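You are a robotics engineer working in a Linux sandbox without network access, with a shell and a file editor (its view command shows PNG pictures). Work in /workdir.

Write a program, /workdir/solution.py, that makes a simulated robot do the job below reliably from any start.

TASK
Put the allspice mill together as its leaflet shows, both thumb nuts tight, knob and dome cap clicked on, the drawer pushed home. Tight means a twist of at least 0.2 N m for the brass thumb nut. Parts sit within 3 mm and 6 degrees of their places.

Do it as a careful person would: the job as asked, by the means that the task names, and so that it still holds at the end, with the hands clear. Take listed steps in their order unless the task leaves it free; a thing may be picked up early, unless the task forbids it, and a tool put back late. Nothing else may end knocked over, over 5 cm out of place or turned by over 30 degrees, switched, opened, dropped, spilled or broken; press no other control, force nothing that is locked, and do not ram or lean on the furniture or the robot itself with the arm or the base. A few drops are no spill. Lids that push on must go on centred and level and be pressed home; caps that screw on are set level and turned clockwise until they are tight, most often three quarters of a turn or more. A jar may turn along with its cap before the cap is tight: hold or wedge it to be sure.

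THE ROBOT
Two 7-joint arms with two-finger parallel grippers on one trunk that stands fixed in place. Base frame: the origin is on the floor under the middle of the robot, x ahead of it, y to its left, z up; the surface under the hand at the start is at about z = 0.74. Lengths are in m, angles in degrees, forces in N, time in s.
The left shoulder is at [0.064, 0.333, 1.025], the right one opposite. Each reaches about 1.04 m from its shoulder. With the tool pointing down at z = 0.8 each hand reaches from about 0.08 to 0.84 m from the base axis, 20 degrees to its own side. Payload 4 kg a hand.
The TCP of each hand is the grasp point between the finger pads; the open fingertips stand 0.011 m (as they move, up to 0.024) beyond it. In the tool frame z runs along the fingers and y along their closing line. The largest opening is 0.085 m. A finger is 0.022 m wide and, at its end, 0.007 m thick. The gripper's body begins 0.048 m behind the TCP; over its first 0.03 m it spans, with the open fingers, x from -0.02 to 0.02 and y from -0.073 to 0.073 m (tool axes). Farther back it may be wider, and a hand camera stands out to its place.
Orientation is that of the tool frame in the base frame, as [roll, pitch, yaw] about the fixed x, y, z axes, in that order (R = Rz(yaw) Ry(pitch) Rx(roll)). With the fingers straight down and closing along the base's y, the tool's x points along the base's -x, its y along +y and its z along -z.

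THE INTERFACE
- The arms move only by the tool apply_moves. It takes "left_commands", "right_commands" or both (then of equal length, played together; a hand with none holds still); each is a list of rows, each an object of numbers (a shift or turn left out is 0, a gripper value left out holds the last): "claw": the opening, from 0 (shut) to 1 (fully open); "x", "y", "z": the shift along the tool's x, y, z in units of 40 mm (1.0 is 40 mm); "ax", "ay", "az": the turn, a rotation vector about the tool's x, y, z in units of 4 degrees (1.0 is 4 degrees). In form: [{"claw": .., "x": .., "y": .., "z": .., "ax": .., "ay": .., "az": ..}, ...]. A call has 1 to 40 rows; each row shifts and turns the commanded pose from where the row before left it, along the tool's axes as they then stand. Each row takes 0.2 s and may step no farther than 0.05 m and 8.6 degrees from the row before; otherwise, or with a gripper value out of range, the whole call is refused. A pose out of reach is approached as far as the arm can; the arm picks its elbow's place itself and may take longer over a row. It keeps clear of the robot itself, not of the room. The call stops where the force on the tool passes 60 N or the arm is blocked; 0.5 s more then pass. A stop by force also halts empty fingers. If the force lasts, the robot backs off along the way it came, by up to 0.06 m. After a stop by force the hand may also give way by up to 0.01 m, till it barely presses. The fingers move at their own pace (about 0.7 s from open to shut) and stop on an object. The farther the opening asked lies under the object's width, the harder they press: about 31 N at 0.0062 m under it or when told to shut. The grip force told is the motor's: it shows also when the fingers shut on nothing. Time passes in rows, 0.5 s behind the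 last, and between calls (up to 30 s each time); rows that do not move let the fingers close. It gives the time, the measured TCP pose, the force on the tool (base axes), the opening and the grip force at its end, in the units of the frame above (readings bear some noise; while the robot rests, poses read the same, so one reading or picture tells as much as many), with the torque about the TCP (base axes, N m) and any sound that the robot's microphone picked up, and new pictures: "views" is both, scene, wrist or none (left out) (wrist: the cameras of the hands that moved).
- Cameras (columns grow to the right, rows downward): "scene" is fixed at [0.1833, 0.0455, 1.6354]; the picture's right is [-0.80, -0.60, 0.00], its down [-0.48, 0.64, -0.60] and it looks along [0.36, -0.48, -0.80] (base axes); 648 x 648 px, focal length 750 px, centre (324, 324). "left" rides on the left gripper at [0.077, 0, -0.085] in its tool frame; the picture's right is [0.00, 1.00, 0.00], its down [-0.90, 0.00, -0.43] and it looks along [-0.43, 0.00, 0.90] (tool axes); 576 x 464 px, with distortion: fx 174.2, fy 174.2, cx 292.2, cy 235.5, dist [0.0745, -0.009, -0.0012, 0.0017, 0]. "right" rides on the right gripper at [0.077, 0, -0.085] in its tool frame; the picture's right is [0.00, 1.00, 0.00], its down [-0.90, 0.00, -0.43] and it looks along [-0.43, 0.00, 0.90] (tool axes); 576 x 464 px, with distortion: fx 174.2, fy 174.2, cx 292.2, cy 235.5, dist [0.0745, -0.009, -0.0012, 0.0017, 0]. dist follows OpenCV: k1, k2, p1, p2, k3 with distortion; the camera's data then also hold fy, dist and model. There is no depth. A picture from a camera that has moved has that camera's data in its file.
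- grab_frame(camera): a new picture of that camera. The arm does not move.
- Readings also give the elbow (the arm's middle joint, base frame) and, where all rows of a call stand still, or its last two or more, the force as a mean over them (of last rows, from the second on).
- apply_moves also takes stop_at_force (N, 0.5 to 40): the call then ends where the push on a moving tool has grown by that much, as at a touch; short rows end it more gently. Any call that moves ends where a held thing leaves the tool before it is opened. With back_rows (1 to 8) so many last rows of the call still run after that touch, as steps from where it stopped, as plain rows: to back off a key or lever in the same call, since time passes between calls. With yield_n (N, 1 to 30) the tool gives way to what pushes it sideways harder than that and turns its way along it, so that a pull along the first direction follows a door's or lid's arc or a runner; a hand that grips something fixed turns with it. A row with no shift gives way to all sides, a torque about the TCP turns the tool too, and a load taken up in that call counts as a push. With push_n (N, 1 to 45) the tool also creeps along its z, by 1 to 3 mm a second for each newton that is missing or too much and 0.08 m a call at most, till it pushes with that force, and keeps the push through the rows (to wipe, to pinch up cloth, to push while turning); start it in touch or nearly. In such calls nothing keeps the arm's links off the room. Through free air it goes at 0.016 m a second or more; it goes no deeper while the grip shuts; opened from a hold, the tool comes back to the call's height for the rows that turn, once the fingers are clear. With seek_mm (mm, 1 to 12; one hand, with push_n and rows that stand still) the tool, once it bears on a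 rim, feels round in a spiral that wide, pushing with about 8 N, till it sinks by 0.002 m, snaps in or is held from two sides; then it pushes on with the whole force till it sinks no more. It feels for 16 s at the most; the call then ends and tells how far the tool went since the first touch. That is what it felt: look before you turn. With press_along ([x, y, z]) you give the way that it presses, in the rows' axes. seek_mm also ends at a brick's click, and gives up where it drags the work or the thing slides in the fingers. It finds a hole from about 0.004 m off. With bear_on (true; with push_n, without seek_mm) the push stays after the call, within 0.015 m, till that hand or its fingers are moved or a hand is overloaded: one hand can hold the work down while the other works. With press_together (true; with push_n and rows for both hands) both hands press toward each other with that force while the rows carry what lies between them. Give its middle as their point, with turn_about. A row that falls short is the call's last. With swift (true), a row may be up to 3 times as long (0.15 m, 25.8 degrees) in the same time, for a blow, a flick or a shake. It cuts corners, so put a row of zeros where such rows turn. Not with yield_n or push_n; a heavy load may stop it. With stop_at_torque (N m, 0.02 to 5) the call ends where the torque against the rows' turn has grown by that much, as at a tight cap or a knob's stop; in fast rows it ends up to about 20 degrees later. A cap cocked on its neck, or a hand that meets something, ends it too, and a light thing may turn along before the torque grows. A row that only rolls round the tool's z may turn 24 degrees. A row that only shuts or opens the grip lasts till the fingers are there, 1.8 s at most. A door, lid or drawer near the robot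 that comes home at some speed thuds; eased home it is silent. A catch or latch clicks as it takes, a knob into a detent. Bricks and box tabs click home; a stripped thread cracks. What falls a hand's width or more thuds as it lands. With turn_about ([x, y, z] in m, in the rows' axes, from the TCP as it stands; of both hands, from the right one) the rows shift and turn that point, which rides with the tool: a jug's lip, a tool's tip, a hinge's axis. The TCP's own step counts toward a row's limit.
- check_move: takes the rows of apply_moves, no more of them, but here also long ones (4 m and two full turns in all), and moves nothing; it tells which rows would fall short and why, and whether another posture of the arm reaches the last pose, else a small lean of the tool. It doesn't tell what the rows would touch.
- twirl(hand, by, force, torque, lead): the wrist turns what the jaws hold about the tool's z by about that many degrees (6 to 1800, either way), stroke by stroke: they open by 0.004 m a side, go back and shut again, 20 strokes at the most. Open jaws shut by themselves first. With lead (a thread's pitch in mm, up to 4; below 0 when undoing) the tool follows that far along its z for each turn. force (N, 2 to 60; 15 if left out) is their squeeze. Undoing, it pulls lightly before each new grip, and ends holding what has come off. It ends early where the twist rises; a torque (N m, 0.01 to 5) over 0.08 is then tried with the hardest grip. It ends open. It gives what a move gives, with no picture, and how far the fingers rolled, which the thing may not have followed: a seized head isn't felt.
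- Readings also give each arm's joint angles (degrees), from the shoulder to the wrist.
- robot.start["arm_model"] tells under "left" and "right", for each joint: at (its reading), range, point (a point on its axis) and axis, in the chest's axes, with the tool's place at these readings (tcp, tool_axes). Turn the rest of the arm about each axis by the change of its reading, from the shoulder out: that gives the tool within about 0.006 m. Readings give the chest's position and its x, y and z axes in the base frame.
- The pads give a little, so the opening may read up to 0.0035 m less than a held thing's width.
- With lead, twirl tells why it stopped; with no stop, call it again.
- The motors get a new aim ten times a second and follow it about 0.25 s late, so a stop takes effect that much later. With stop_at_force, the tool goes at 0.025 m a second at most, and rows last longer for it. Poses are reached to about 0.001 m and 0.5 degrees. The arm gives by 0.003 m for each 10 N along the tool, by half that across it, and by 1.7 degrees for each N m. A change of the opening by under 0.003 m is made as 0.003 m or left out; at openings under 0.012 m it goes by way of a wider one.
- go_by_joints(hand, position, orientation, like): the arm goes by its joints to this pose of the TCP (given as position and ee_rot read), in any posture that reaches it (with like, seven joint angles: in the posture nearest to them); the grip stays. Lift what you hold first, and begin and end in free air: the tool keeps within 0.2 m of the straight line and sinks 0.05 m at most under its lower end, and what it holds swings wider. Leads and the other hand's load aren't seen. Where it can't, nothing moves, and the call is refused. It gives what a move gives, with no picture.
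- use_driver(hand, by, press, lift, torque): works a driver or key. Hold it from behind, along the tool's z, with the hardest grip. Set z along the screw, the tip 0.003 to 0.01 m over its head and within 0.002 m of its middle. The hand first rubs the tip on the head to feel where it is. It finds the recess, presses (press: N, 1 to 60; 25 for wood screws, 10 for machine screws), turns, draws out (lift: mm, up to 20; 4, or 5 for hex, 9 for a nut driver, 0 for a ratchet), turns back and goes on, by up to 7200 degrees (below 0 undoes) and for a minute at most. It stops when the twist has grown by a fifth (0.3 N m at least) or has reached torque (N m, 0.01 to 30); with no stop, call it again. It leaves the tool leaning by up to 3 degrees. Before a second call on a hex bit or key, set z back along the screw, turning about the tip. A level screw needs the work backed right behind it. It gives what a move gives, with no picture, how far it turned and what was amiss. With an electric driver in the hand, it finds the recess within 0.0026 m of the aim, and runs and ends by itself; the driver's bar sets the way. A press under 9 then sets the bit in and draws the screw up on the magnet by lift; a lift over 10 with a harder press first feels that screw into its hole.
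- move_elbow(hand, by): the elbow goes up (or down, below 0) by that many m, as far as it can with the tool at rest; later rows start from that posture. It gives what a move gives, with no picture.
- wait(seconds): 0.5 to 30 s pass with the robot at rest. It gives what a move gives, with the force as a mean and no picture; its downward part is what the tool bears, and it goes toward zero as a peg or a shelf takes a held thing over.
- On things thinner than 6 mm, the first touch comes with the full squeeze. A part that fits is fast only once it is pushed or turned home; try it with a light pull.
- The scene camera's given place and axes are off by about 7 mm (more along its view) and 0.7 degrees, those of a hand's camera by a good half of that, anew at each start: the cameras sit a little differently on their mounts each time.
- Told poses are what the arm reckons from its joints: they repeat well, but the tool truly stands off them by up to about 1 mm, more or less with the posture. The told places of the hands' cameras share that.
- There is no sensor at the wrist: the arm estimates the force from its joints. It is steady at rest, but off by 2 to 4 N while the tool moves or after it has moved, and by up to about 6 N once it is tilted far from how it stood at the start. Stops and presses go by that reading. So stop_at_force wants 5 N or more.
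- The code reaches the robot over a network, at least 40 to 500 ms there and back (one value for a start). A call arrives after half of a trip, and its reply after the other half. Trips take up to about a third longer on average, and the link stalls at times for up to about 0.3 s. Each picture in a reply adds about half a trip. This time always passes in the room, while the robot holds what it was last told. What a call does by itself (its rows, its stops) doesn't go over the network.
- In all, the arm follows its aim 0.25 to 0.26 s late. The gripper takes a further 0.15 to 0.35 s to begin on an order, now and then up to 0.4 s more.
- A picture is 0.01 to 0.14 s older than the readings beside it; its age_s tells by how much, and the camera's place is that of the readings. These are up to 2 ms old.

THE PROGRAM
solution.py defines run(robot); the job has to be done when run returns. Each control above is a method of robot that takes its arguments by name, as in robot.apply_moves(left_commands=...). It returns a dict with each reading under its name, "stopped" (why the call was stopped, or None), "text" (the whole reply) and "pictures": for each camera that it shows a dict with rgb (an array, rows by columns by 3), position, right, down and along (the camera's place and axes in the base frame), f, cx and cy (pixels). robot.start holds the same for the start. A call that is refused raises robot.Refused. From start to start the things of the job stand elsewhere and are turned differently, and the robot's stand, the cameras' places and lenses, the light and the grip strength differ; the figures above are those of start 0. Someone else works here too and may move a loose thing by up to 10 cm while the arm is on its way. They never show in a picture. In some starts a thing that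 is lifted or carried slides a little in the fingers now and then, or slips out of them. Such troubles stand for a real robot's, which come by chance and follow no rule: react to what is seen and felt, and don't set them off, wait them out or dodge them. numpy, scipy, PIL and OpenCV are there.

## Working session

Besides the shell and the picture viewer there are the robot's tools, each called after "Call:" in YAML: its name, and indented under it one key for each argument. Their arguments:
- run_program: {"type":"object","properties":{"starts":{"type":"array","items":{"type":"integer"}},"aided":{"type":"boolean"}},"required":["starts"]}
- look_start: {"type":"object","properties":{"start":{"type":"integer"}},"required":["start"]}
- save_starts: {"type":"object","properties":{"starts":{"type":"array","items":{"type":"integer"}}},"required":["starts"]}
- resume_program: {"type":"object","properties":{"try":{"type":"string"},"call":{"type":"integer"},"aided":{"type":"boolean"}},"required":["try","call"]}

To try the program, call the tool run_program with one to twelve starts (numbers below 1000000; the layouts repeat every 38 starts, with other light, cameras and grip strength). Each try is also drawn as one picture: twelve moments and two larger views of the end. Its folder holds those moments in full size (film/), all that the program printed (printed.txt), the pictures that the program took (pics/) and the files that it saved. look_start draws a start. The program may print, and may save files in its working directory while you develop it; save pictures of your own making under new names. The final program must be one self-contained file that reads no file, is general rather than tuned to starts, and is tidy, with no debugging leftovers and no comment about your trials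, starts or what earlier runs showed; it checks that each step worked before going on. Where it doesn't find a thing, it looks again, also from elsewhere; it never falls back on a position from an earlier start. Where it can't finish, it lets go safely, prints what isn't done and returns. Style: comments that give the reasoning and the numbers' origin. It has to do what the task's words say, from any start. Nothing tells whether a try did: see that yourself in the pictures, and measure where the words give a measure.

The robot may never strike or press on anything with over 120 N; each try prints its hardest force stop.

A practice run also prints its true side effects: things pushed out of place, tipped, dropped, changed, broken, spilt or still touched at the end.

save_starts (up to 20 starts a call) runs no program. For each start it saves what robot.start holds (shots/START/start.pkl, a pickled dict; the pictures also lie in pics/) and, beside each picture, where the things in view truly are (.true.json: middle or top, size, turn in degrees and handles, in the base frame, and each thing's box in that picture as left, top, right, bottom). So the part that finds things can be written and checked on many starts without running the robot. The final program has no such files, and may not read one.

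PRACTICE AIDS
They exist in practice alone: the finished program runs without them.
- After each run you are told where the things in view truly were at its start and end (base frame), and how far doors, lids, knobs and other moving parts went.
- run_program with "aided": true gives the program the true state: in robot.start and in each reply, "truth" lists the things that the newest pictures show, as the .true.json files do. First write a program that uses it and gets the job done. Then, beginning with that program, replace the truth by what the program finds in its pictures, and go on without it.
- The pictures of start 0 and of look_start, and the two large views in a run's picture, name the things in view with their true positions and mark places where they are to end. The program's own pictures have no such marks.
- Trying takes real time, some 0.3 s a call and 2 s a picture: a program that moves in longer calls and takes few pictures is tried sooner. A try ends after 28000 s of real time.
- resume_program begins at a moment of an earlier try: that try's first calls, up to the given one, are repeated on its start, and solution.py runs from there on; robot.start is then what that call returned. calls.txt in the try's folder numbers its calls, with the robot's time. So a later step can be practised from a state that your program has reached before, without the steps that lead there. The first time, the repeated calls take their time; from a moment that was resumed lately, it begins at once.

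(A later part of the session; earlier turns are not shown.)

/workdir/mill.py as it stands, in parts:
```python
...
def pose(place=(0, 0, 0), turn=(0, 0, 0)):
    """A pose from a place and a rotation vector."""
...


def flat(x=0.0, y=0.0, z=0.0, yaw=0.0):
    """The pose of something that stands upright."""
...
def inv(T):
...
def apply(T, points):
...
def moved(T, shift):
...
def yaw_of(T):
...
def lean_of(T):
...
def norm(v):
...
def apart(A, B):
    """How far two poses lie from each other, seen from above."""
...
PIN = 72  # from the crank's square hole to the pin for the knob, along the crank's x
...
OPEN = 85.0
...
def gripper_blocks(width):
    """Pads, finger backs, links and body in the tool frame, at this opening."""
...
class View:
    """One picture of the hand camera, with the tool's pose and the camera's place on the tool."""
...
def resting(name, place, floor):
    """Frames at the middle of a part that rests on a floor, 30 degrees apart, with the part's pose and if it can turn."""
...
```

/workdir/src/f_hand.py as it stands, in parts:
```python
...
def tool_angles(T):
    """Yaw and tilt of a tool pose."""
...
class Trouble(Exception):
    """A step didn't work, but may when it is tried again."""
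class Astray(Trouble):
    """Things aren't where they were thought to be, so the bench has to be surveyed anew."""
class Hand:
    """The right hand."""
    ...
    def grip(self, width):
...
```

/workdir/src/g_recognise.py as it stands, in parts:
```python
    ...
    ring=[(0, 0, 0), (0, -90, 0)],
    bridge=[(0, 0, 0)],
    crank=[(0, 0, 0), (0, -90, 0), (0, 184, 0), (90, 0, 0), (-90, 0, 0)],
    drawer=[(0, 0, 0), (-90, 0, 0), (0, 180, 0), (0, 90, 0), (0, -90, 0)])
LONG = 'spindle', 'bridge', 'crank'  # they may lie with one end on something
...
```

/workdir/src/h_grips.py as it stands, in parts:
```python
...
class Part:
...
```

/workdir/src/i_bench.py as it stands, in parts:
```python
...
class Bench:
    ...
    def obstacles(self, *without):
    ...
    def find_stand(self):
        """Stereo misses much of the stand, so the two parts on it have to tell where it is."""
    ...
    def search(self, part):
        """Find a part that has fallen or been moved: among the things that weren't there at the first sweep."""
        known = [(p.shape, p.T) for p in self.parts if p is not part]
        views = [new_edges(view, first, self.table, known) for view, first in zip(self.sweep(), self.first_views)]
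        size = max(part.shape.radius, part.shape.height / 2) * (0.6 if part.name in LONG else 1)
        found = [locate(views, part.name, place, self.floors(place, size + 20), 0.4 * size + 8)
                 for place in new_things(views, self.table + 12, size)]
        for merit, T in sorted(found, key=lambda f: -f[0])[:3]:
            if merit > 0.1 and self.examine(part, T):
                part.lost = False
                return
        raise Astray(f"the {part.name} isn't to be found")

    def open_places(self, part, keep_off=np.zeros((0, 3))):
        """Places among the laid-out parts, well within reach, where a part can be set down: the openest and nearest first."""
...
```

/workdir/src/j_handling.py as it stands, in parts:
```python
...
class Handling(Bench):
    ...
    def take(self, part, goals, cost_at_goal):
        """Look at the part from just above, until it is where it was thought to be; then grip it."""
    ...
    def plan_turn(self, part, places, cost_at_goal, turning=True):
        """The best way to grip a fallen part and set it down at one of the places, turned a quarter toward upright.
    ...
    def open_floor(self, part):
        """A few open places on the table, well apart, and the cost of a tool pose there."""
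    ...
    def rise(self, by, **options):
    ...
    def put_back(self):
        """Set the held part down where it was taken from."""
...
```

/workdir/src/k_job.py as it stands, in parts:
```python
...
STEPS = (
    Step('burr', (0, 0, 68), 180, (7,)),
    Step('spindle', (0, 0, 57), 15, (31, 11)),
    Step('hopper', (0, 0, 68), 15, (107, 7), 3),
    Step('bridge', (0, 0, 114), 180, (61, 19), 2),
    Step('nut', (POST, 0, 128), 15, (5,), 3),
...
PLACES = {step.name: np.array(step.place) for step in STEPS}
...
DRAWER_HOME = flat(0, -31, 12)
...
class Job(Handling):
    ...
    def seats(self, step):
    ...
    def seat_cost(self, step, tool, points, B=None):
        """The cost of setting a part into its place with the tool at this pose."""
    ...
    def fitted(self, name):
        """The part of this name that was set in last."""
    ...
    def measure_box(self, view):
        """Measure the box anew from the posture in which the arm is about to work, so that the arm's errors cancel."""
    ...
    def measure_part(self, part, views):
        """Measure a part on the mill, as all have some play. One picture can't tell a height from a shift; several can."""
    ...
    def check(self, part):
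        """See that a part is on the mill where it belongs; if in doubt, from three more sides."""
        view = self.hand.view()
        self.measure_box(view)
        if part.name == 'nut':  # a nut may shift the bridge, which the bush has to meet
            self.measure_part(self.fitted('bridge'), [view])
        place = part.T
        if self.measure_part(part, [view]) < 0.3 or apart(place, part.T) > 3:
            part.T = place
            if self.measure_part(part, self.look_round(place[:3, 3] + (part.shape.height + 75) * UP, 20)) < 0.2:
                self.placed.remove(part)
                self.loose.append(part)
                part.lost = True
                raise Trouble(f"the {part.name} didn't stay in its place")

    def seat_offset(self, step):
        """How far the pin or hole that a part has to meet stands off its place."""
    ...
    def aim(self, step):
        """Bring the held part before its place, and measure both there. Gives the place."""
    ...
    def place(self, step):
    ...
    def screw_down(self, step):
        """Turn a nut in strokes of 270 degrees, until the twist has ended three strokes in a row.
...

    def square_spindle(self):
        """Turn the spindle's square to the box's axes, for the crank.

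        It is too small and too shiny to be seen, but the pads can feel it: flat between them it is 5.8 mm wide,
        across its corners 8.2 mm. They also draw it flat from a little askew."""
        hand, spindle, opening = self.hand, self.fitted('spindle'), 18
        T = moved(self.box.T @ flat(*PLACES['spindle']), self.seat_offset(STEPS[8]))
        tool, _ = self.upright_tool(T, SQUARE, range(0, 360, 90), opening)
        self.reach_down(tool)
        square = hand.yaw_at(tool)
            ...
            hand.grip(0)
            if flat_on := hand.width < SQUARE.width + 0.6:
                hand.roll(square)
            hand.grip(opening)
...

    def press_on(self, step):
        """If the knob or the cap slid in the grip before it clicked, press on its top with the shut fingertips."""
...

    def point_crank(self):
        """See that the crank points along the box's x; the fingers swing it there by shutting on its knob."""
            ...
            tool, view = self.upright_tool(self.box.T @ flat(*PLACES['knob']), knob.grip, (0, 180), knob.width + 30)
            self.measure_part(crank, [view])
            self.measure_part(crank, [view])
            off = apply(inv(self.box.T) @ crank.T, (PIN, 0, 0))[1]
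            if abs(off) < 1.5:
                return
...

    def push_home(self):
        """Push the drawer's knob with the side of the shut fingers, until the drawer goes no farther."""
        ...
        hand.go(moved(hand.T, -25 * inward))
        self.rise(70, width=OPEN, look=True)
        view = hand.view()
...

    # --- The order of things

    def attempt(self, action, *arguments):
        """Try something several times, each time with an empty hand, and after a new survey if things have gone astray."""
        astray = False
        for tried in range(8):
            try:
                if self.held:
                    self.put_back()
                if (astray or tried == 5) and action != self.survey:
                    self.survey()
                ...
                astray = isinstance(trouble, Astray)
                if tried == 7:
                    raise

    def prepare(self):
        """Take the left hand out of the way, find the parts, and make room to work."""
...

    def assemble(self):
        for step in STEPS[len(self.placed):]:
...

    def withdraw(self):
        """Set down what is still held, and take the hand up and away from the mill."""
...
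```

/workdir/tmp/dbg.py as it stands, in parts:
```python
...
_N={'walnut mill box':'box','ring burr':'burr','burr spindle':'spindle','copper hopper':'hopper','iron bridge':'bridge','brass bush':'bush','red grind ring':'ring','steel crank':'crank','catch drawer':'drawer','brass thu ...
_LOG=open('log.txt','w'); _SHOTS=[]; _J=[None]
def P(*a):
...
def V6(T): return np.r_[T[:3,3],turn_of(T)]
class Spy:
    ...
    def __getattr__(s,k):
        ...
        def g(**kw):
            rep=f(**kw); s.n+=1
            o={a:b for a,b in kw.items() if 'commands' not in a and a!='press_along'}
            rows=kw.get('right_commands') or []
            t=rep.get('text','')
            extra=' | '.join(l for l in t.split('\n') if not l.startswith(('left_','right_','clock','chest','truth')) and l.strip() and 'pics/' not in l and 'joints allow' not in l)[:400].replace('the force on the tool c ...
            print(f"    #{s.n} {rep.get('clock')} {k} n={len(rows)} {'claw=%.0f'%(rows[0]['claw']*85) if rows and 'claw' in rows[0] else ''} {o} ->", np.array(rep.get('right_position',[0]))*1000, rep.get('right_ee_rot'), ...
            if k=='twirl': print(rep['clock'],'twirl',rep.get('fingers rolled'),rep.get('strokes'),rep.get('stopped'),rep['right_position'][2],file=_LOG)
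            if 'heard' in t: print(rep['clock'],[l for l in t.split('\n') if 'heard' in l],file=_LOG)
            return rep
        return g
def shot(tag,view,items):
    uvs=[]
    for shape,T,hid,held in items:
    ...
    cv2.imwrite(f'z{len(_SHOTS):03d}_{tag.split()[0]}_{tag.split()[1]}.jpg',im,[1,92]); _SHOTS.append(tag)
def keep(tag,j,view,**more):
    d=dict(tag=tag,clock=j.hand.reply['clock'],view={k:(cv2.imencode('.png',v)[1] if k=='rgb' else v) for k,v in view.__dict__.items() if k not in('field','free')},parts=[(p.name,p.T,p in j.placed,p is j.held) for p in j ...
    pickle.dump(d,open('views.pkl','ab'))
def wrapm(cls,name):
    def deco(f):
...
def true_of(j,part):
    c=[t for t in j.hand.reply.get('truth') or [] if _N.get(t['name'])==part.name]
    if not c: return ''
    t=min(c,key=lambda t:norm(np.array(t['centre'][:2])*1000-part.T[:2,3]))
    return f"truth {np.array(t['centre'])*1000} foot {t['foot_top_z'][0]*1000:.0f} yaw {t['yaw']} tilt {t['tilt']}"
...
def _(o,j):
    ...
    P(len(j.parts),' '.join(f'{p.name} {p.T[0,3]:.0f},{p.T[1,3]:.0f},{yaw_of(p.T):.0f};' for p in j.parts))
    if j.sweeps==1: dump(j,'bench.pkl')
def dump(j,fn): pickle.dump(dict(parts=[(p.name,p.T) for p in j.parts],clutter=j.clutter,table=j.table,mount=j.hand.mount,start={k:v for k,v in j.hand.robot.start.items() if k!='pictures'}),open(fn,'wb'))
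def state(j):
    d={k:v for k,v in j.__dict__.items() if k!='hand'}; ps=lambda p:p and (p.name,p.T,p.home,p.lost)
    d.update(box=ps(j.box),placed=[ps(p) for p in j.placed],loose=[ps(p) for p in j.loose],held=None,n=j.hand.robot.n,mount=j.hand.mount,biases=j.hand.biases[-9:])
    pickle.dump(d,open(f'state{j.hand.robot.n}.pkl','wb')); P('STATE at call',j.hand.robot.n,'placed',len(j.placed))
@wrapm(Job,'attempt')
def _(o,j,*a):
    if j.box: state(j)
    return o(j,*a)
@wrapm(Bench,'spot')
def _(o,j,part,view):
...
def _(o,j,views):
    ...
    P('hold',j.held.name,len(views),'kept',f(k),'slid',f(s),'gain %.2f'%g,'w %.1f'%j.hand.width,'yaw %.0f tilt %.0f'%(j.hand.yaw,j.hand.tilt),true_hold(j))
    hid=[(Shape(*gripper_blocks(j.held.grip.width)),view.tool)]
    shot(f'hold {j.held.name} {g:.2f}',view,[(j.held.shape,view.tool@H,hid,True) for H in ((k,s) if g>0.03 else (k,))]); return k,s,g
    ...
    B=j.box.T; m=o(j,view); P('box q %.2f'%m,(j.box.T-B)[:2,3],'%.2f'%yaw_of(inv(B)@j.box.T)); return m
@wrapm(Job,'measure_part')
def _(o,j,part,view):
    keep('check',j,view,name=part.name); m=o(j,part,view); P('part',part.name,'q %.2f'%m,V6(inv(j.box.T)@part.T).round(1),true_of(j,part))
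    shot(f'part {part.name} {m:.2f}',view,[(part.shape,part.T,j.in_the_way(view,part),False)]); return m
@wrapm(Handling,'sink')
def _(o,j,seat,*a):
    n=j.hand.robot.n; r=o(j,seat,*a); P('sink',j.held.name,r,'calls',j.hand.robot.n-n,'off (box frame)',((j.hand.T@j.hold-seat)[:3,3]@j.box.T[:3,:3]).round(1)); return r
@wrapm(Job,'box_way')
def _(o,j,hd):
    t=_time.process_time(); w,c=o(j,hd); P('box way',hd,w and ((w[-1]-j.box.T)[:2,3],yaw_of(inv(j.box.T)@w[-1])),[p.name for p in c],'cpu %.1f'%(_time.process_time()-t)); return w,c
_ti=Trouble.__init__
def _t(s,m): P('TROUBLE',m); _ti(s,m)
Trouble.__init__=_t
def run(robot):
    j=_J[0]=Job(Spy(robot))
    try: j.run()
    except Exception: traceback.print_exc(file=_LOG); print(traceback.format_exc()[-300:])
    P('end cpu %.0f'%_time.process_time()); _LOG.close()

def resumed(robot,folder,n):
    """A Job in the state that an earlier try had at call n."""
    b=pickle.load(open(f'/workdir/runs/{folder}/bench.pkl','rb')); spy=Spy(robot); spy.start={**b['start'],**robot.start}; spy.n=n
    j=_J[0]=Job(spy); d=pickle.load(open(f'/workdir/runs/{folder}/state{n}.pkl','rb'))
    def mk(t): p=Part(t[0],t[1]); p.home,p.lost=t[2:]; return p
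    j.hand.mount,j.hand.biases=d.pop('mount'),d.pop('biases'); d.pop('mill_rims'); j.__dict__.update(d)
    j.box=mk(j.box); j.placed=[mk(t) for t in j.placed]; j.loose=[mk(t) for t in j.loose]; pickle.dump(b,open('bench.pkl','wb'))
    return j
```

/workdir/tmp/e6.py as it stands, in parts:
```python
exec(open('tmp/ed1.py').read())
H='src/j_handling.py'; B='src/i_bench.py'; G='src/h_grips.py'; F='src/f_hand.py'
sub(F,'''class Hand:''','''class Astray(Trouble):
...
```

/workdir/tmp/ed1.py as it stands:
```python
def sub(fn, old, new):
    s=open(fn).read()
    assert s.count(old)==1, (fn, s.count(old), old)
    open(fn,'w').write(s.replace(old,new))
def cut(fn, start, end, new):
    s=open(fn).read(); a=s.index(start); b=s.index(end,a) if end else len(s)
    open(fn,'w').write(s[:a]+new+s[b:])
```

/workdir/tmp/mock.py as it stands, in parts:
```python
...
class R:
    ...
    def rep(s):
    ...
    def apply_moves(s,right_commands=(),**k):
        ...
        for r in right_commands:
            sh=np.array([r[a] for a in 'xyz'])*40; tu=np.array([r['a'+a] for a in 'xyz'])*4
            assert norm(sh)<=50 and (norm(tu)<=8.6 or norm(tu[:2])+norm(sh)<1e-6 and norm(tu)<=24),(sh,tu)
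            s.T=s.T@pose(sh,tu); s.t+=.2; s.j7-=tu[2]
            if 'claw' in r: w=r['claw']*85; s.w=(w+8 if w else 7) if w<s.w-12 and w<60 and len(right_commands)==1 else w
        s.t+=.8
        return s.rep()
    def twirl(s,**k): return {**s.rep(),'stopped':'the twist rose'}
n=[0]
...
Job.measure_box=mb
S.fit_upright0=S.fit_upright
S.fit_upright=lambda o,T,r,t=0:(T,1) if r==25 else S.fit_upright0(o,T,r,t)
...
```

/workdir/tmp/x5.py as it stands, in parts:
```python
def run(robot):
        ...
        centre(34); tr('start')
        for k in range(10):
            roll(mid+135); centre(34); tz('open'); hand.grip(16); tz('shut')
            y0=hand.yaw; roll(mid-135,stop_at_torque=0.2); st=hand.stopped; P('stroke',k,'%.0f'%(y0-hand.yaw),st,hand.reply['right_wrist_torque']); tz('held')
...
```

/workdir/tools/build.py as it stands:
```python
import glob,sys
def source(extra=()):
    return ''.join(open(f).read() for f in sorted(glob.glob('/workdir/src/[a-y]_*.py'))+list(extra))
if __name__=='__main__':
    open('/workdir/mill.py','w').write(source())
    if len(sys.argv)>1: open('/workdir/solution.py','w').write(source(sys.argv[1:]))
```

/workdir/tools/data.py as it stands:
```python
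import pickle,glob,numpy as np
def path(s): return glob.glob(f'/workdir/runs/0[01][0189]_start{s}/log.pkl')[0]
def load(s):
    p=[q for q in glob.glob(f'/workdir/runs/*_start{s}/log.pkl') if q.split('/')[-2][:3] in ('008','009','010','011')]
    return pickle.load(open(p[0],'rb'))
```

```bash
cd /workdir; python3 - <<'E'
exec(open('/workdir/tmp/ed1.py').read())
K='/workdir/src/k_job.py'
sub(K,'''                self.placed.remove(part)
                self.loose.append(part)
                part.lost = True
                raise Trouble(f"the {part.name} didn't stay in its place")
''','''                self.miss(part)

    def miss(self, part):
        self.placed.remove(part)
        self.loose.append(part)
        part.lost = True
        raise Trouble(f"the {part.name} didn't stay in its place")
''')
sub(K,"    def square_spindle(self):","    def square_spindle(self, step):")
sub(K,'''        hand, spindle, opening = self.hand, self.fitted('spindle'), 18
        T = moved(self.box.T @ flat(*PLACES['spindle']), self.seat_offset(STEPS[8]))
''','''        hand, opening = self.hand, 18
        T = moved(self.box.T @ flat(*PLACES['spindle']), self.seat_offset(step))
''')
sub(K,"SQUARE.width + 0.6","SQUARE.width + 0.9")
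sub(K,"    def press_on(self, step):","    def press_on(self):")
sub(K,'''            self.measure_part(crank, [view])
            self.measure_part(crank, [view])
            off = apply(inv(self.box.T) @ crank.T, (PIN, 0, 0))[1]
            if abs(off) < 1.5:''','''            self.measure_part(crank, [view])
            off = apply(inv(self.box.T) @ crank.T, (PIN, 0, 0))[1]
            if abs(off) < 1.5 + tried / 3:''')
cut(K,"        self.rise(70, width=OPEN, look=True)","    # --- The order",'''        self.rise(70, look=True)
        self.measure_box(hand.view())
        short = (self.box.T @ on_box - pushed)[:3, 3] @ inward
        drawer.T = moved(self.box.T @ DRAWER_HOME, -short * inward)
        if short < -5:  # the fingers met nothing
            self.miss(drawer)
        if short > 2.5:
            raise Trouble("the drawer isn't home")

''')
sub(K,"range(8):\n            try:","range(10):\n            try:")
sub(K,"tried == 7","tried == 9")
sub(K,"tried == 5","tried == 6")
cut(K,"    def assemble(self):","    def withdraw",'''    def do_step(self, number):
        step = STEPS[number]
        if len(self.placed) == number:
            if step.name == 'crank':
                self.square_spindle(step)
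            self.place(step)
        if step.name == 'nut':
            self.screw_down(step)
        if step.name in ('knob', 'cap'):
            self.press_on()
        if step.name == 'cap':
            self.point_crank()
        if step.name == 'drawer':
            self.push_home()

    def assemble(self):
        for number in range(len(self.placed), len(STEPS)):
            self.attempt(self.do_step, number)

''')
D='/workdir/tmp/dbg.py'
sub(D,"if j.sweeps==1: dump(j,'bench.pkl')","if j.surveys==1: dump(j,'bench.pkl'); pickle.dump([pack(v) for v in j.first_views],open('first.pkl','wb'))")
cut(D,"def keep(","def wrapm",'''def pack(view): return {k:(cv2.imencode('.png',v)[1] if k=='rgb' else v) for k,v in view.__dict__.items() if k not in('field','free')}
def unpack(d):
    v=View.__new__(View); v.__dict__.update(d); v.rgb=cv2.imdecode(v.rgb,1); return v
def keep(tag,j,view,**more):
    d=dict(tag=tag,clock=j.hand.reply['clock'],view=[pack(v) for v in view] if isinstance(view,list) else pack(view),parts=[(p.name,p.T,p in j.placed,p is j.held) for p in j.parts],hold=j.hold,truth=list(_TRUTH.values()),table=j.table,stand=j.stand,**more)
    pickle.dump(d,open('views.pkl','ab'))
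''')
sub(D,"_LOG=open('log.txt','w'); _SHOTS=[]; _J=[None]","_LOG=open('log.txt','w'); _SHOTS=[]; _J=[None]; _TRUTH={}; _LIMIT=[1500]\nclass TimeUp(Exception): pass")
sub(D,"            rep=f(**kw); s.n+=1\n","""            rep=f(**kw); s.n+=1
            seen=collections.Counter(t['name'] for t in rep.get('truth') or [])
            for t in rep.get('truth') or []:
                key=t['name']
                if 'nut' in key:
                    ks=[k for k in ('nut0','nut1')]; d=[norm(np.subtract(_TRUTH[k]['centre'],t['centre'])) if k in _TRUTH else 0.05 for k in ks]
                    key=ks[np.argmin(d)] if min(d)<0.051 or seen[key]<2 else None
                    if seen[t['name']]==2:
                        two=[u for u in rep['truth'] if 'nut' in u['name']]; _TRUTH['nut0'],_TRUTH['nut1']=two; continue
                _TRUTH[key]=t
            if (rep.get('clock') or 0)>_LIMIT[0]: raise TimeUp()
""")
sub(D,"""    c=[t for t in j.hand.reply.get('truth') or [] if _N.get(t['name'])==part.name]
    if not c: return ''
    t=min(c,key=lambda t:norm(np.array(t['centre'][:2])*1000-part.T[:2,3]))""","""    c=[t for t in _TRUTH.values() if _N.get(t['name'])==part.name]
    if not c: return ''
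    t=min(c,key=lambda t:norm(np.array(t['centre'][:2])*1000-part.T[:2,3]))""")
cut(D,"def state(j):","@wrapm(Job,'attempt')",'''def state(j):
    d={k:v for k,v in j.__dict__.items() if k not in('hand','first_views')}; ps=lambda p:p and {k:v for k,v in vars(p).items() if k not in('shape','grip','rims')}
    d.update(box=ps(j.box),placed=[ps(p) for p in j.placed],loose=[ps(p) for p in j.loose],held=None,n=j.hand.robot.n,mount=j.hand.mount,biases=j.hand.biases[-9:])
    pickle.dump(d,open(f'state{j.hand.robot.n}.pkl','wb')); P('STATE at call',j.hand.robot.n,'placed',len(j.placed))
@wrapm(Job,'do_step')
def _(o,j,*a):
    state(j); return o(j,*a)
''')
cut(D,"@wrapm(Job,'attempt')","@wrapm(Bench,'spot')","")
sub(D,"gripper_blocks(j.held.grip.width)","gripper_blocks(j.held.width)")
cut(D,"@wrapm(Job,'measure_part')","@wrapm(Job,'box_way')",'''@wrapm(Job,'measure_part')
def _(o,j,part,views):
    keep('check',j,list(views),name=part.name); m=o(j,part,views); P('part',part.name,len(views),'q %.2f'%m,V6(inv(j.box.T)@part.T).round(1),true_of(j,part),'box yaw %.1f'%yaw_of(j.box.T))
    view=views[-1]; hid=[(p.shape,p.T) for p in (j.box,*j.placed) if p is not part]+([(j.held.shape,view.tool@j.hold)] if j.held else [])
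    shot(f'part {part.name} {m:.2f}',view,[(part.shape,part.T,hid,False)]); return m
@wrapm(Handling,'sink')
def _(o,j,seat,*a,**k):
    n=j.hand.robot.n; r=o(j,seat,*a,**k); P('sink',j.held.name,r,'calls',j.hand.robot.n-n,'off (box frame)',((j.hand.T@j.hold-seat)[:3,3]@j.box.T[:3,:3]).round(1),'F',j.hand.force); return r
def lie(part,T): return f"mid {apply(T,part.shape.middle).round(1)} lean {lean_of(T):.0f} axis {np.degrees(np.arctan2(T[1,2],T[0,2])):.0f} yaw {yaw_of(T):.0f}"
_VIEWS=[]
@wrapm(Bench,'look_round')
def _(o,j,*a):
    _VIEWS[:]=o(j,*a); return list(_VIEWS)
@wrapm(Bench,'sweep')
def _(o,j,*a):
    v=o(j,*a)
    if j.surveys: keep('sweep',j,list(v),lost=[p.name for p in j.loose if p.lost])
    return v
_locate=locate
def locate(views,name,place,floors,reach):
    t=_time.process_time(); m,T=_locate(views,name,place,floors,reach); _LAST[:]=m,T
    P('  locate',name,len(views),np.round(place),np.round(floors),'merit %.2f'%m,lie(Part(name,T),T),'cpu %.1f'%(_time.process_time()-t)); return m,T
_LAST=[]
@wrapm(Bench,'examine')
def _(o,j,part,T):
    r=o(j,part,T); keep('examine',j,list(_VIEWS),name=part.name,guess=T); P('examine',part.name,r,'rest',part.rest,true_of(j,Part(part.name,_LAST[1])))
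    for v in _VIEWS[::2]: shot(f'exam {part.name} {_LAST[0]:.2f}',v,[(part.shape,_LAST[1],(),False)])
    return r
@wrapm(Bench,'search')
def _(o,j,part):
    try: o(j,part)
    finally: P('searched',part.name,not part.lost,true_of(j,part))
@wrapm(Handling,'plan_turn')
def _(o,j,part,*a,**k):
    t=_time.process_time(); r=o(j,part,*a,**k)
    P('plan',part.name,k,'cost %.1f'%r[0],*([] if r[1] is None else ['pick',r[2][:3,3].round(),np.round(tool_angles(r[2])),'put',r[3][:3,3].round(),np.round(tool_angles(r[3]))]),'cpu %.1f'%(_time.process_time()-t)); return r
@wrapm(Job,'square_spindle')
def _(o,j,*a):
    P('square before',true_of(j,j.fitted('spindle')),'box yaw %.1f'%yaw_of(j.box.T))
    try: o(j,*a)
    finally: j.hand.robot.grab_frame(camera='right'); P('square after',true_of(j,j.fitted('spindle')))
@wrapm(Job,'screw_down')
def _(o,j,*a):
    j.hand.robot.grab_frame(camera='right'); P('nut before',true_of(j,j.placed[-1]))
    try: o(j,*a)
    finally: P('nut after',true_of(j,j.placed[-1]),'turned %.0f'%j.placed[-1].turned)
''')
cut(D,"def run(robot):",None,'''def resumed(robot,folder,n):
    """A Job in the state that an earlier try had at call n."""
    b=pickle.load(open(f'/workdir/runs/{folder}/bench.pkl','rb')); spy=Spy(robot); spy.start={**b['start'],**robot.start}; spy.n=n
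    j=_J[0]=Job(spy); d=pickle.load(open(f'/workdir/runs/{folder}/state{n}.pkl','rb'))
    def mk(t): p=Part(t['name'],t['T']); vars(p).update(t); return p
    j.hand.mount,j.hand.biases=d.pop('mount'),d.pop('biases'); d.pop('mill_rims'); d.pop('n'); j.__dict__.update(d)
    j.box=mk(j.box); j.placed=[mk(t) for t in j.placed]; j.loose=[mk(t) for t in j.loose]; pickle.dump(b,open('bench.pkl','wb'))
    first=pickle.load(open(f'/workdir/runs/{folder}/first.pkl','rb')); pickle.dump(first,open('first.pkl','wb')); j.first_views=[unpack(v) for v in first]
    return j
def guarded(f):
    try: f()
    except Exception: traceback.print_exc(file=_LOG); print(traceback.format_exc()[-200:])
def full(j):
    j.prepare(); j.assemble(); P('DONE'); print('DONE',j.hand.reply['clock']); j.withdraw()
def drop(j,part,step,rng):
    """Carry the part toward its seat and open the fingers somewhere on the way."""
    send=Hand.send
    def dropping(h,rows,width=None,**k):
        Hand.send=send; T=h.T; ok=[]
        for i,r in enumerate(rows):
            T=T@pose([r[a]*40 for a in 'xyz'],[r['a'+a]*4 for a in 'xyz'])
            if i and apart(T,j.box.T)>135: ok.append(i)
        i=int(rng.choice(ok)) if ok else 1
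        rows=rows[:i+3]; rows[max(i-2,0)]['claw']=min((part.width+14)/85,1); send(h,rows); P('DROP',part.name,'from',(h.T@j.hold)[:3,3]); h.grip(0); return False
    Hand.send=dropping
    try: j.aim(step)
    except Trouble: pass
def drops(j,names,rng):
    j.attempt(j.survey)
    for name in names:
        number=[s.name for s in STEPS].index(name); step=STEPS[number]; t0=j.hand.reply['clock']
        try:
            if name=='spindle' and not j.placed: j.attempt(j.do_step,0)
            part=next(p for p in j.loose if p.name==name); points=j.obstacles(part)
            def get(): j.take(part,j.seats(step),lambda tool:j.seat_cost(step,tool,points))
            def tries(f):
                for k in range(4):
                    try:
                        if j.held: j.put_back()
                        return f()
                    except Trouble as e:
                        if k==3 or isinstance(e,Astray): raise
            tries(get); drop(j,part,step,rng)
            if name=='spindle': tries(lambda:j.place(step))
            else: tries(get); j.put_back()
            P('RECOVERED',name,'%.0f s'%(j.hand.reply['clock']-t0)); print('ok',name,end='; ')
        except Trouble as e: P('FAILED',name,e); print('FAILED',name,end='; '); j.held=None; j.hand.grip(OPEN)
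        except TimeUp: raise
        except Exception: traceback.print_exc(file=_LOG); print('BUG',name,end='; '); j.held=None; j.hand.grip(OPEN)
def start_of(robot):
    import os,re,glob
    m=re.search(r'start(\\d+)',os.getcwd())
    if m: return int(m[1])
    for f in glob.glob('/workdir/shots/*/key.txt'):
        if open(f).read()==str(robot.start['right_position']): return int(f.split('/')[-2])
DROPS={}
def run(robot):
    j=_J[0]=Job(Spy(robot)); s=start_of(robot); P('start',s)
    guarded(lambda:drops(j,DROPS[s].split(),np.random.default_rng(s)) if s in DROPS else full(j))
    P('end cpu %.0f'%_time.process_time()); _LOG.close()
''')
E
ls shots | tr '\n' ' '; head -5 runs/020_start76/printed.txt; grep -o 'File "[^"]*"' runs/020_start56/log.txt | head -2; python3 - <<'E'
import pickle
d=pickle.load(open('/workdir/shots/8/start.pkl','rb')); print(d.keys(), repr(d['right_position']))
E
```

```text
0 1 10 11 12 13 14 15 16 17 18 19 2 20 21 22 23 24 25 26 27 28 29 3 30 31 32 33 34 35 36 37 38 39 4 5 6 7 8 9 File "solution.py"
File "solution.py"
dict_keys(['stopped', 'text', 'clock', 'left_position', 'left_ee_rot', 'left_ft_force', 'left_wrist_torque', 'left_width', 'left_grasp_force', 'left_joint angles', 'left_elbow', 'right_position', 'right_ee_rot', 'right_ft_force', 'right_wrist_torque', 'right_width', 'right_grasp_force', 'right_joint angles', 'right_elbow', 'chest position', 'chest axes', 'pictures', 'arm_model']) [0.3466, -0.536, 1.0526]
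```

```bash
cd /workdir; export OMP_NUM_THREADS=1 OPENBLAS_NUM_THREADS=1; python3 - <<'E'
import pickle
for s in range(40):
    d=pickle.load(open(f'/workdir/shots/{s}/start.pkl','rb')); open(f'/workdir/shots/{s}/key.txt','w').write(str(d['right_position']))
exec(open('/workdir/tmp/ed1.py').read())
M='/workdir/tmp/mock.py'
sub(M,"np.array([r[a] for a in 'xyz'])*40; tu=np.array([r['a'+a] for a in 'xyz'])*4","np.array([r.get(a,0) for a in 'xyz'])*40; tu=np.array([r.get('a'+a,0) for a in 'xyz'])*4")
sub(M,"s.w=(w+8 if w else 7) if","s.w=(w+9 if w else 6) if")
sub(M,"if w<s.w-12 and w<60","if w<s.w-10 and w<60")
sub(M,"    def twirl(s,**k): return {**s.rep(),'stopped':'the twist rose'}","    def grab_frame(s,**k): return {}")
sub(M,"S.fit_upright0=S.fit_upright","""_p=Job.measure_part
def mp(j,p,v): T=p.T; _p(j,p,v); p.T=T; return 1
Job.measure_part=mp
S._LIMIT[0]=9999
S.fit_upright0=S.fit_upright""")
E
python3 tools/build.py tmp/dbg.py; time python3 tmp/mock.py; grep -v '^    #' /tmp/mock/log.txt | cut -c1-150 | grep -E 'TROUBLE|STATE|Error|File|DONE|end' | head -40
```

```text
^^^^^^
  File "/workdir/solution.py", line 1039, in rest
    ups = [pose(turn=turn)[2, :3] for turn in RESTS[self.name]]
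                                              ~~~~~^^^^^^^^^^^
KeyError: 'box'

maxrss MB 212.94140625
  File "/workdir/solution.py", line 2168, in guarded
  File "/workdir/solution.py", line 2216, in <lambda>
  File "/workdir/solution.py", line 2171, in full
    j.prepare(); j.assemble(); P('DONE'); print('DONE',j.hand.reply['clock']); j.withdraw()
  File "/workdir/solution.py", line 1971, in prepare
  File "/workdir/solution.py", line 1958, in attempt
  File "/workdir/solution.py", line 1659, in shift_box
  File "/workdir/solution.py", line 1352, in take
  File "/workdir/solution.py", line 1039, in rest
KeyError: 'box'
72 end cpu 18
real	0m18.117s
user	0m17.679s
sys	0m0.376s
```

```bash
cd /workdir; export OMP_NUM_THREADS=1 OPENBLAS_NUM_THREADS=1; python3 - <<'E'
exec(open('/workdir/tmp/ed1.py').read())
sub('src/g_recognise.py',"    bridge=[(0, 0, 0)],\n","    bridge=[(0, 0, 0)],\n    box=[(0, 0, 0)],\n")
sub('src/i_bench.py',"        known = [(p.shape, p.T) for p in self.parts if p is not part]\n","""        if part is self.box:
            raise Astray("the box isn't where it was")
        known = [(p.shape, p.T) for p in self.parts]
""")
E
python3 tools/build.py tmp/dbg.py; time python3 tmp/mock.py; grep -v '^    #' /tmp/mock/log.txt | cut -c1-150 | grep -E 'TROUBLE|STATE|Error|File|DONE|end' | head -40
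```

```text
Still running in the background as job /tmp/bash_jobs.1000/6302351cfa61 (pid 7081).
```

```bash
kill -- -$(cat /tmp/bash_jobs.1000/6302351cfa61/pid); grep -v '^    #' /tmp/mock/log.txt | cut -c1-150 | grep -E 'TROUBLE|STATE|Error|File|DONE|end' | head -30; tail -3 /tmp/mock/log.txt | cut -c1-200
```

```text
99 STATE at call 40 placed 0
127 STATE at call 52 placed 1
153 STATE at call 65 placed 2
179 STATE at call 76 placed 3
208 STATE at call 90 placed 4
340 STATE at call 159 placed 5
478 STATE at call 231 placed 6
502 STATE at call 242 placed 7
529 STATE at call 254 placed 8
564 STATE at call 272 placed 9
595 STATE at call 285 placed 10
618 STATE at call 297 placed 11
662 TROUBLE the drawer didn't stay in its place
662 STATE at call 315 placed 11
736 TROUBLE the drawer isn't to be found
771 STATE at call 356 placed 11
849 TROUBLE the drawer isn't to be found
889 STATE at call 397 placed 11
963 TROUBLE the drawer isn't to be found
1000 STATE at call 438 placed 11
1078 TROUBLE the drawer isn't to be found
1118 STATE at call 479 placed 11
1192 TROUBLE the drawer isn't to be found
1228 STATE at call 520 placed 11
    #538 1277.4000000000976 apply_moves n=18 claw=85 {'views': 'wrist'} -> [ 315.76 -405.21  848.8 ] [-180.      0.    -15.25] F [0, 0, 0] T [0, 0, 0] w 0.085 None J [ 0  0  0  0  0  0 15] heard: snap
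1277.4000000000976 ['heard: snap']
    #539 1281.8000000000984 apply_moves n=18 claw=85 {'views': 'wrist'} -> [ 298.3  -380.04  848.8 ] [-180.     -0.     84.75] F [0, 0, 0] T [0, 0, 0] w 0.085 None J [  0   0   0   0   0   0 115] hear
```

```bash
cd /workdir; export OMP_NUM_THREADS=1 OPENBLAS_NUM_THREADS=1; cat > tmp/f1.py <<'E'
import sys,time; sys.path.insert(0,'/workdir/tools')
from viz import *
b=pickle.load(open('runs/020_start89/bench.pkl','rb'))
class R: start=b['start']
j=Job(R); j.table=b['table']; j.clutter=b['clutter']; ps=[Part(n,T) for n,T in b['parts']]; j.box=ps[0]; j.loose=ps[1:]
j.laid_out=cv2.convexHull(np.float32([p.T[:2,3] for p in j.parts])); j.find_stand()
rng=np.random.default_rng(0)
for part in j.loose:
    T0=part.T
    rs=list(resting(part.name,T0[:2,3] if part.name!='spindle' else j.open_places(part)[0],j.table))
    by={}
    for fr,T,tu in rs: part.T=T; by.setdefault(part.rest,[]).append(T)
    for rest,Ts in by.items():
        if not rest: continue
        part.T=Ts[rng.integers(len(Ts))]; t=time.time()
        if part.name=='spindle':
            step=STEPS[1]; pts=j.obstacles(part); a=([j.seats(step)[0][:3,3]],lambda tool:j.seat_cost(step,tool,pts))
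        else: a=j.open_floor(part)
        c,w,tool,goal=j.plan_turn(part,*a); T=part.T
        if w is None: print(part.name,rest,'NONE'); continue
        after=goal@inv(tool)@T; part.T=after
        print(part.name,rest,'cost %.1f'%c,w,'pick',tool[:3,3].round(),np.round(tool_angles(tool)),'put',goal[:3,3].round(),np.round(tool_angles(goal)),'-> rest',part.rest,'lean %.0f'%lean_of(after),'%.1fs'%(time.time()-t))
    part.T=T0
E
timeout 500 python3 tmp/f1.py
```

```text
ring 1 cost 2.3 34 pick [ 686. -550.  768.] [-60.  25.] put [ 660. -537.  761.] [161. -55.] -> rest 0 lean 10 0.2s
nut 1 cost 1.6 26 pick [ 446. -239.  767.] [-150.   35.] put [ 416. -215.  761.] [137. -55.] -> rest 0 lean 0 0.3s
nut 2 cost 1.6 26 pick [ 441. -241.  766.] [-150.   35.] put [ 420. -233.  763.] [133. -55.] -> rest 1 lean 90 0.9s
knob 1 cost 20.9 25 pick [ 540. -271.  766.] [180.  30.] put [ 580. -566.  764.] [156. -55.] -> rest 0 lean 5 0.2s
knob 2 cost 1.5 25 pick [ 531. -260.  766.] [-90.  35.] put [ 519. -218.  763.] [164. -55.] -> rest 1 lean 90 1.1s
cap 1 cost 1.3 17.5 pick [ 395. -609.  764.] [-90. -55.] put [ 407. -593.  765.] [143.  35.] -> rest 0 lean 0 0.3s
cap 2 cost 1.6 17.5 pick [ 401. -581.  766.] [-120.   35.] put [ 397. -575.  762.] [ 82. -55.] -> rest 1 lean 90 0.7s
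nut 1 cost 1.3 26 pick [ 504. -571.  762.] [-90. -55.] put [ 513. -549.  765.] [155.  35.] -> rest 0 lean 0 0.4s
nut 2 cost 1.4 26 pick [ 514. -552.  766.] [180.  35.] put [ 537. -593.  763.] [152. -55.] -> rest 1 lean 90 0.8s
hopper 1 cost 5.4 56.5 pick [ 515. -392.  777.] [-0. 35.] put [ 586. -514.  769.] [161. -55.] -> rest 0 lean 0 0.4s
bush 1 cost 3.4 19 pick [763. -92. 767.] [-0. 30.] put [ 593. -512.  763.] [162. -55.] -> rest 0 lean 5 0.3s
bush 2 cost 3.3 19 pick [764. -92. 767.] [-0. 30.] put [ 584. -512.  761.] [161. -55.] -> rest 1 lean 95 0.5s
drawer 1 cost 1.8 51.6 pick [ 393. -330.  791.] [ 90. -55.] put [ 365. -334.  769.] [-180.   35.] -> rest 0 lean 0 0.3s
drawer 2 cost 2.3 51.6 pick [ 390. -338.  770.] [150.  30.] put [ 508. -163.  792.] [170. -55.] -> rest 1 lean 95 0.3s
drawer 3 cost 331.3 39 pick [ 396. -339.  781.] [-0. 25.] put [ 556. -638.  795.] [149. -55.] -> rest 1 lean 90 0.1s
drawer 4 cost 1.5 39 pick [ 391. -338.  776.] [120. -55.] put [ 383. -324.  795.] [-178.   35.] -> rest 1 lean 90 0.3s
burr 1 cost 2.5 40 pick [ 411. -422.  776.] [-60.  25.] put [ 584. -509.  764.] [162. -55.] -> rest 0 lean 10 0.2s
burr 2 cost 1.5 40 pick [ 414. -430.  764.] [60. 35.] put [ 577. -597.  761.] [153. -55.] -> rest 1 lean 90 0.8s
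spindle 1 cost 0.7 8 pick [ 575. -175.  766.] [180.  30.] put [ 629. -355.  865.] [178. -65.] -> rest 0 lean 0 0.2s
crank 1 cost 377.0 20 pick [ 701. -619.  767.] [-150.   25.] put [ 627. -662.  761.] [150. -55.] -> rest 0 lean 10 0.2s
crank 2 cost 1.4 20 pick [ 713. -634.  764.] [150. -50.] put [ 604. -535.  765.] [101.  35.] -> rest 1 lean 91 0.3s
crank 3 cost 1.6 13.6 pick [ 708. -604.  766.] [60. 35.] put [ 582. -636.  761.] [150. -55.] -> rest 1 lean 90 0.3s
crank 4 cost 1.3 13.6 pick [ 713. -609.  766.] [30. 35.] put [ 579. -641.  761.] [150. -55.] -> rest 1 lean 90 0.3s
```

```bash
cd /workdir; python3 - <<'E'
exec(open('/workdir/tmp/ed1.py').read())
sub('tmp/dbg.py',"DROPS={}","DROPS={1:'nut cap knob ring bush hopper',2:'spindle nut crank cap drawer',3:'burr bush ring knob nut',4:'spindle hopper bridge knob bush',5:'crank drawer nut burr cap',6:'ring bridge hopper crank spindle'}")
sub('tmp/dbg.py',"_LIMIT=[1500]","_LIMIT=[1150]")
E
python3 tools/build.py tmp/dbg.py; python3 -c "import ast;ast.parse(open('solution.py').read())"
```

```text
(no output)
```

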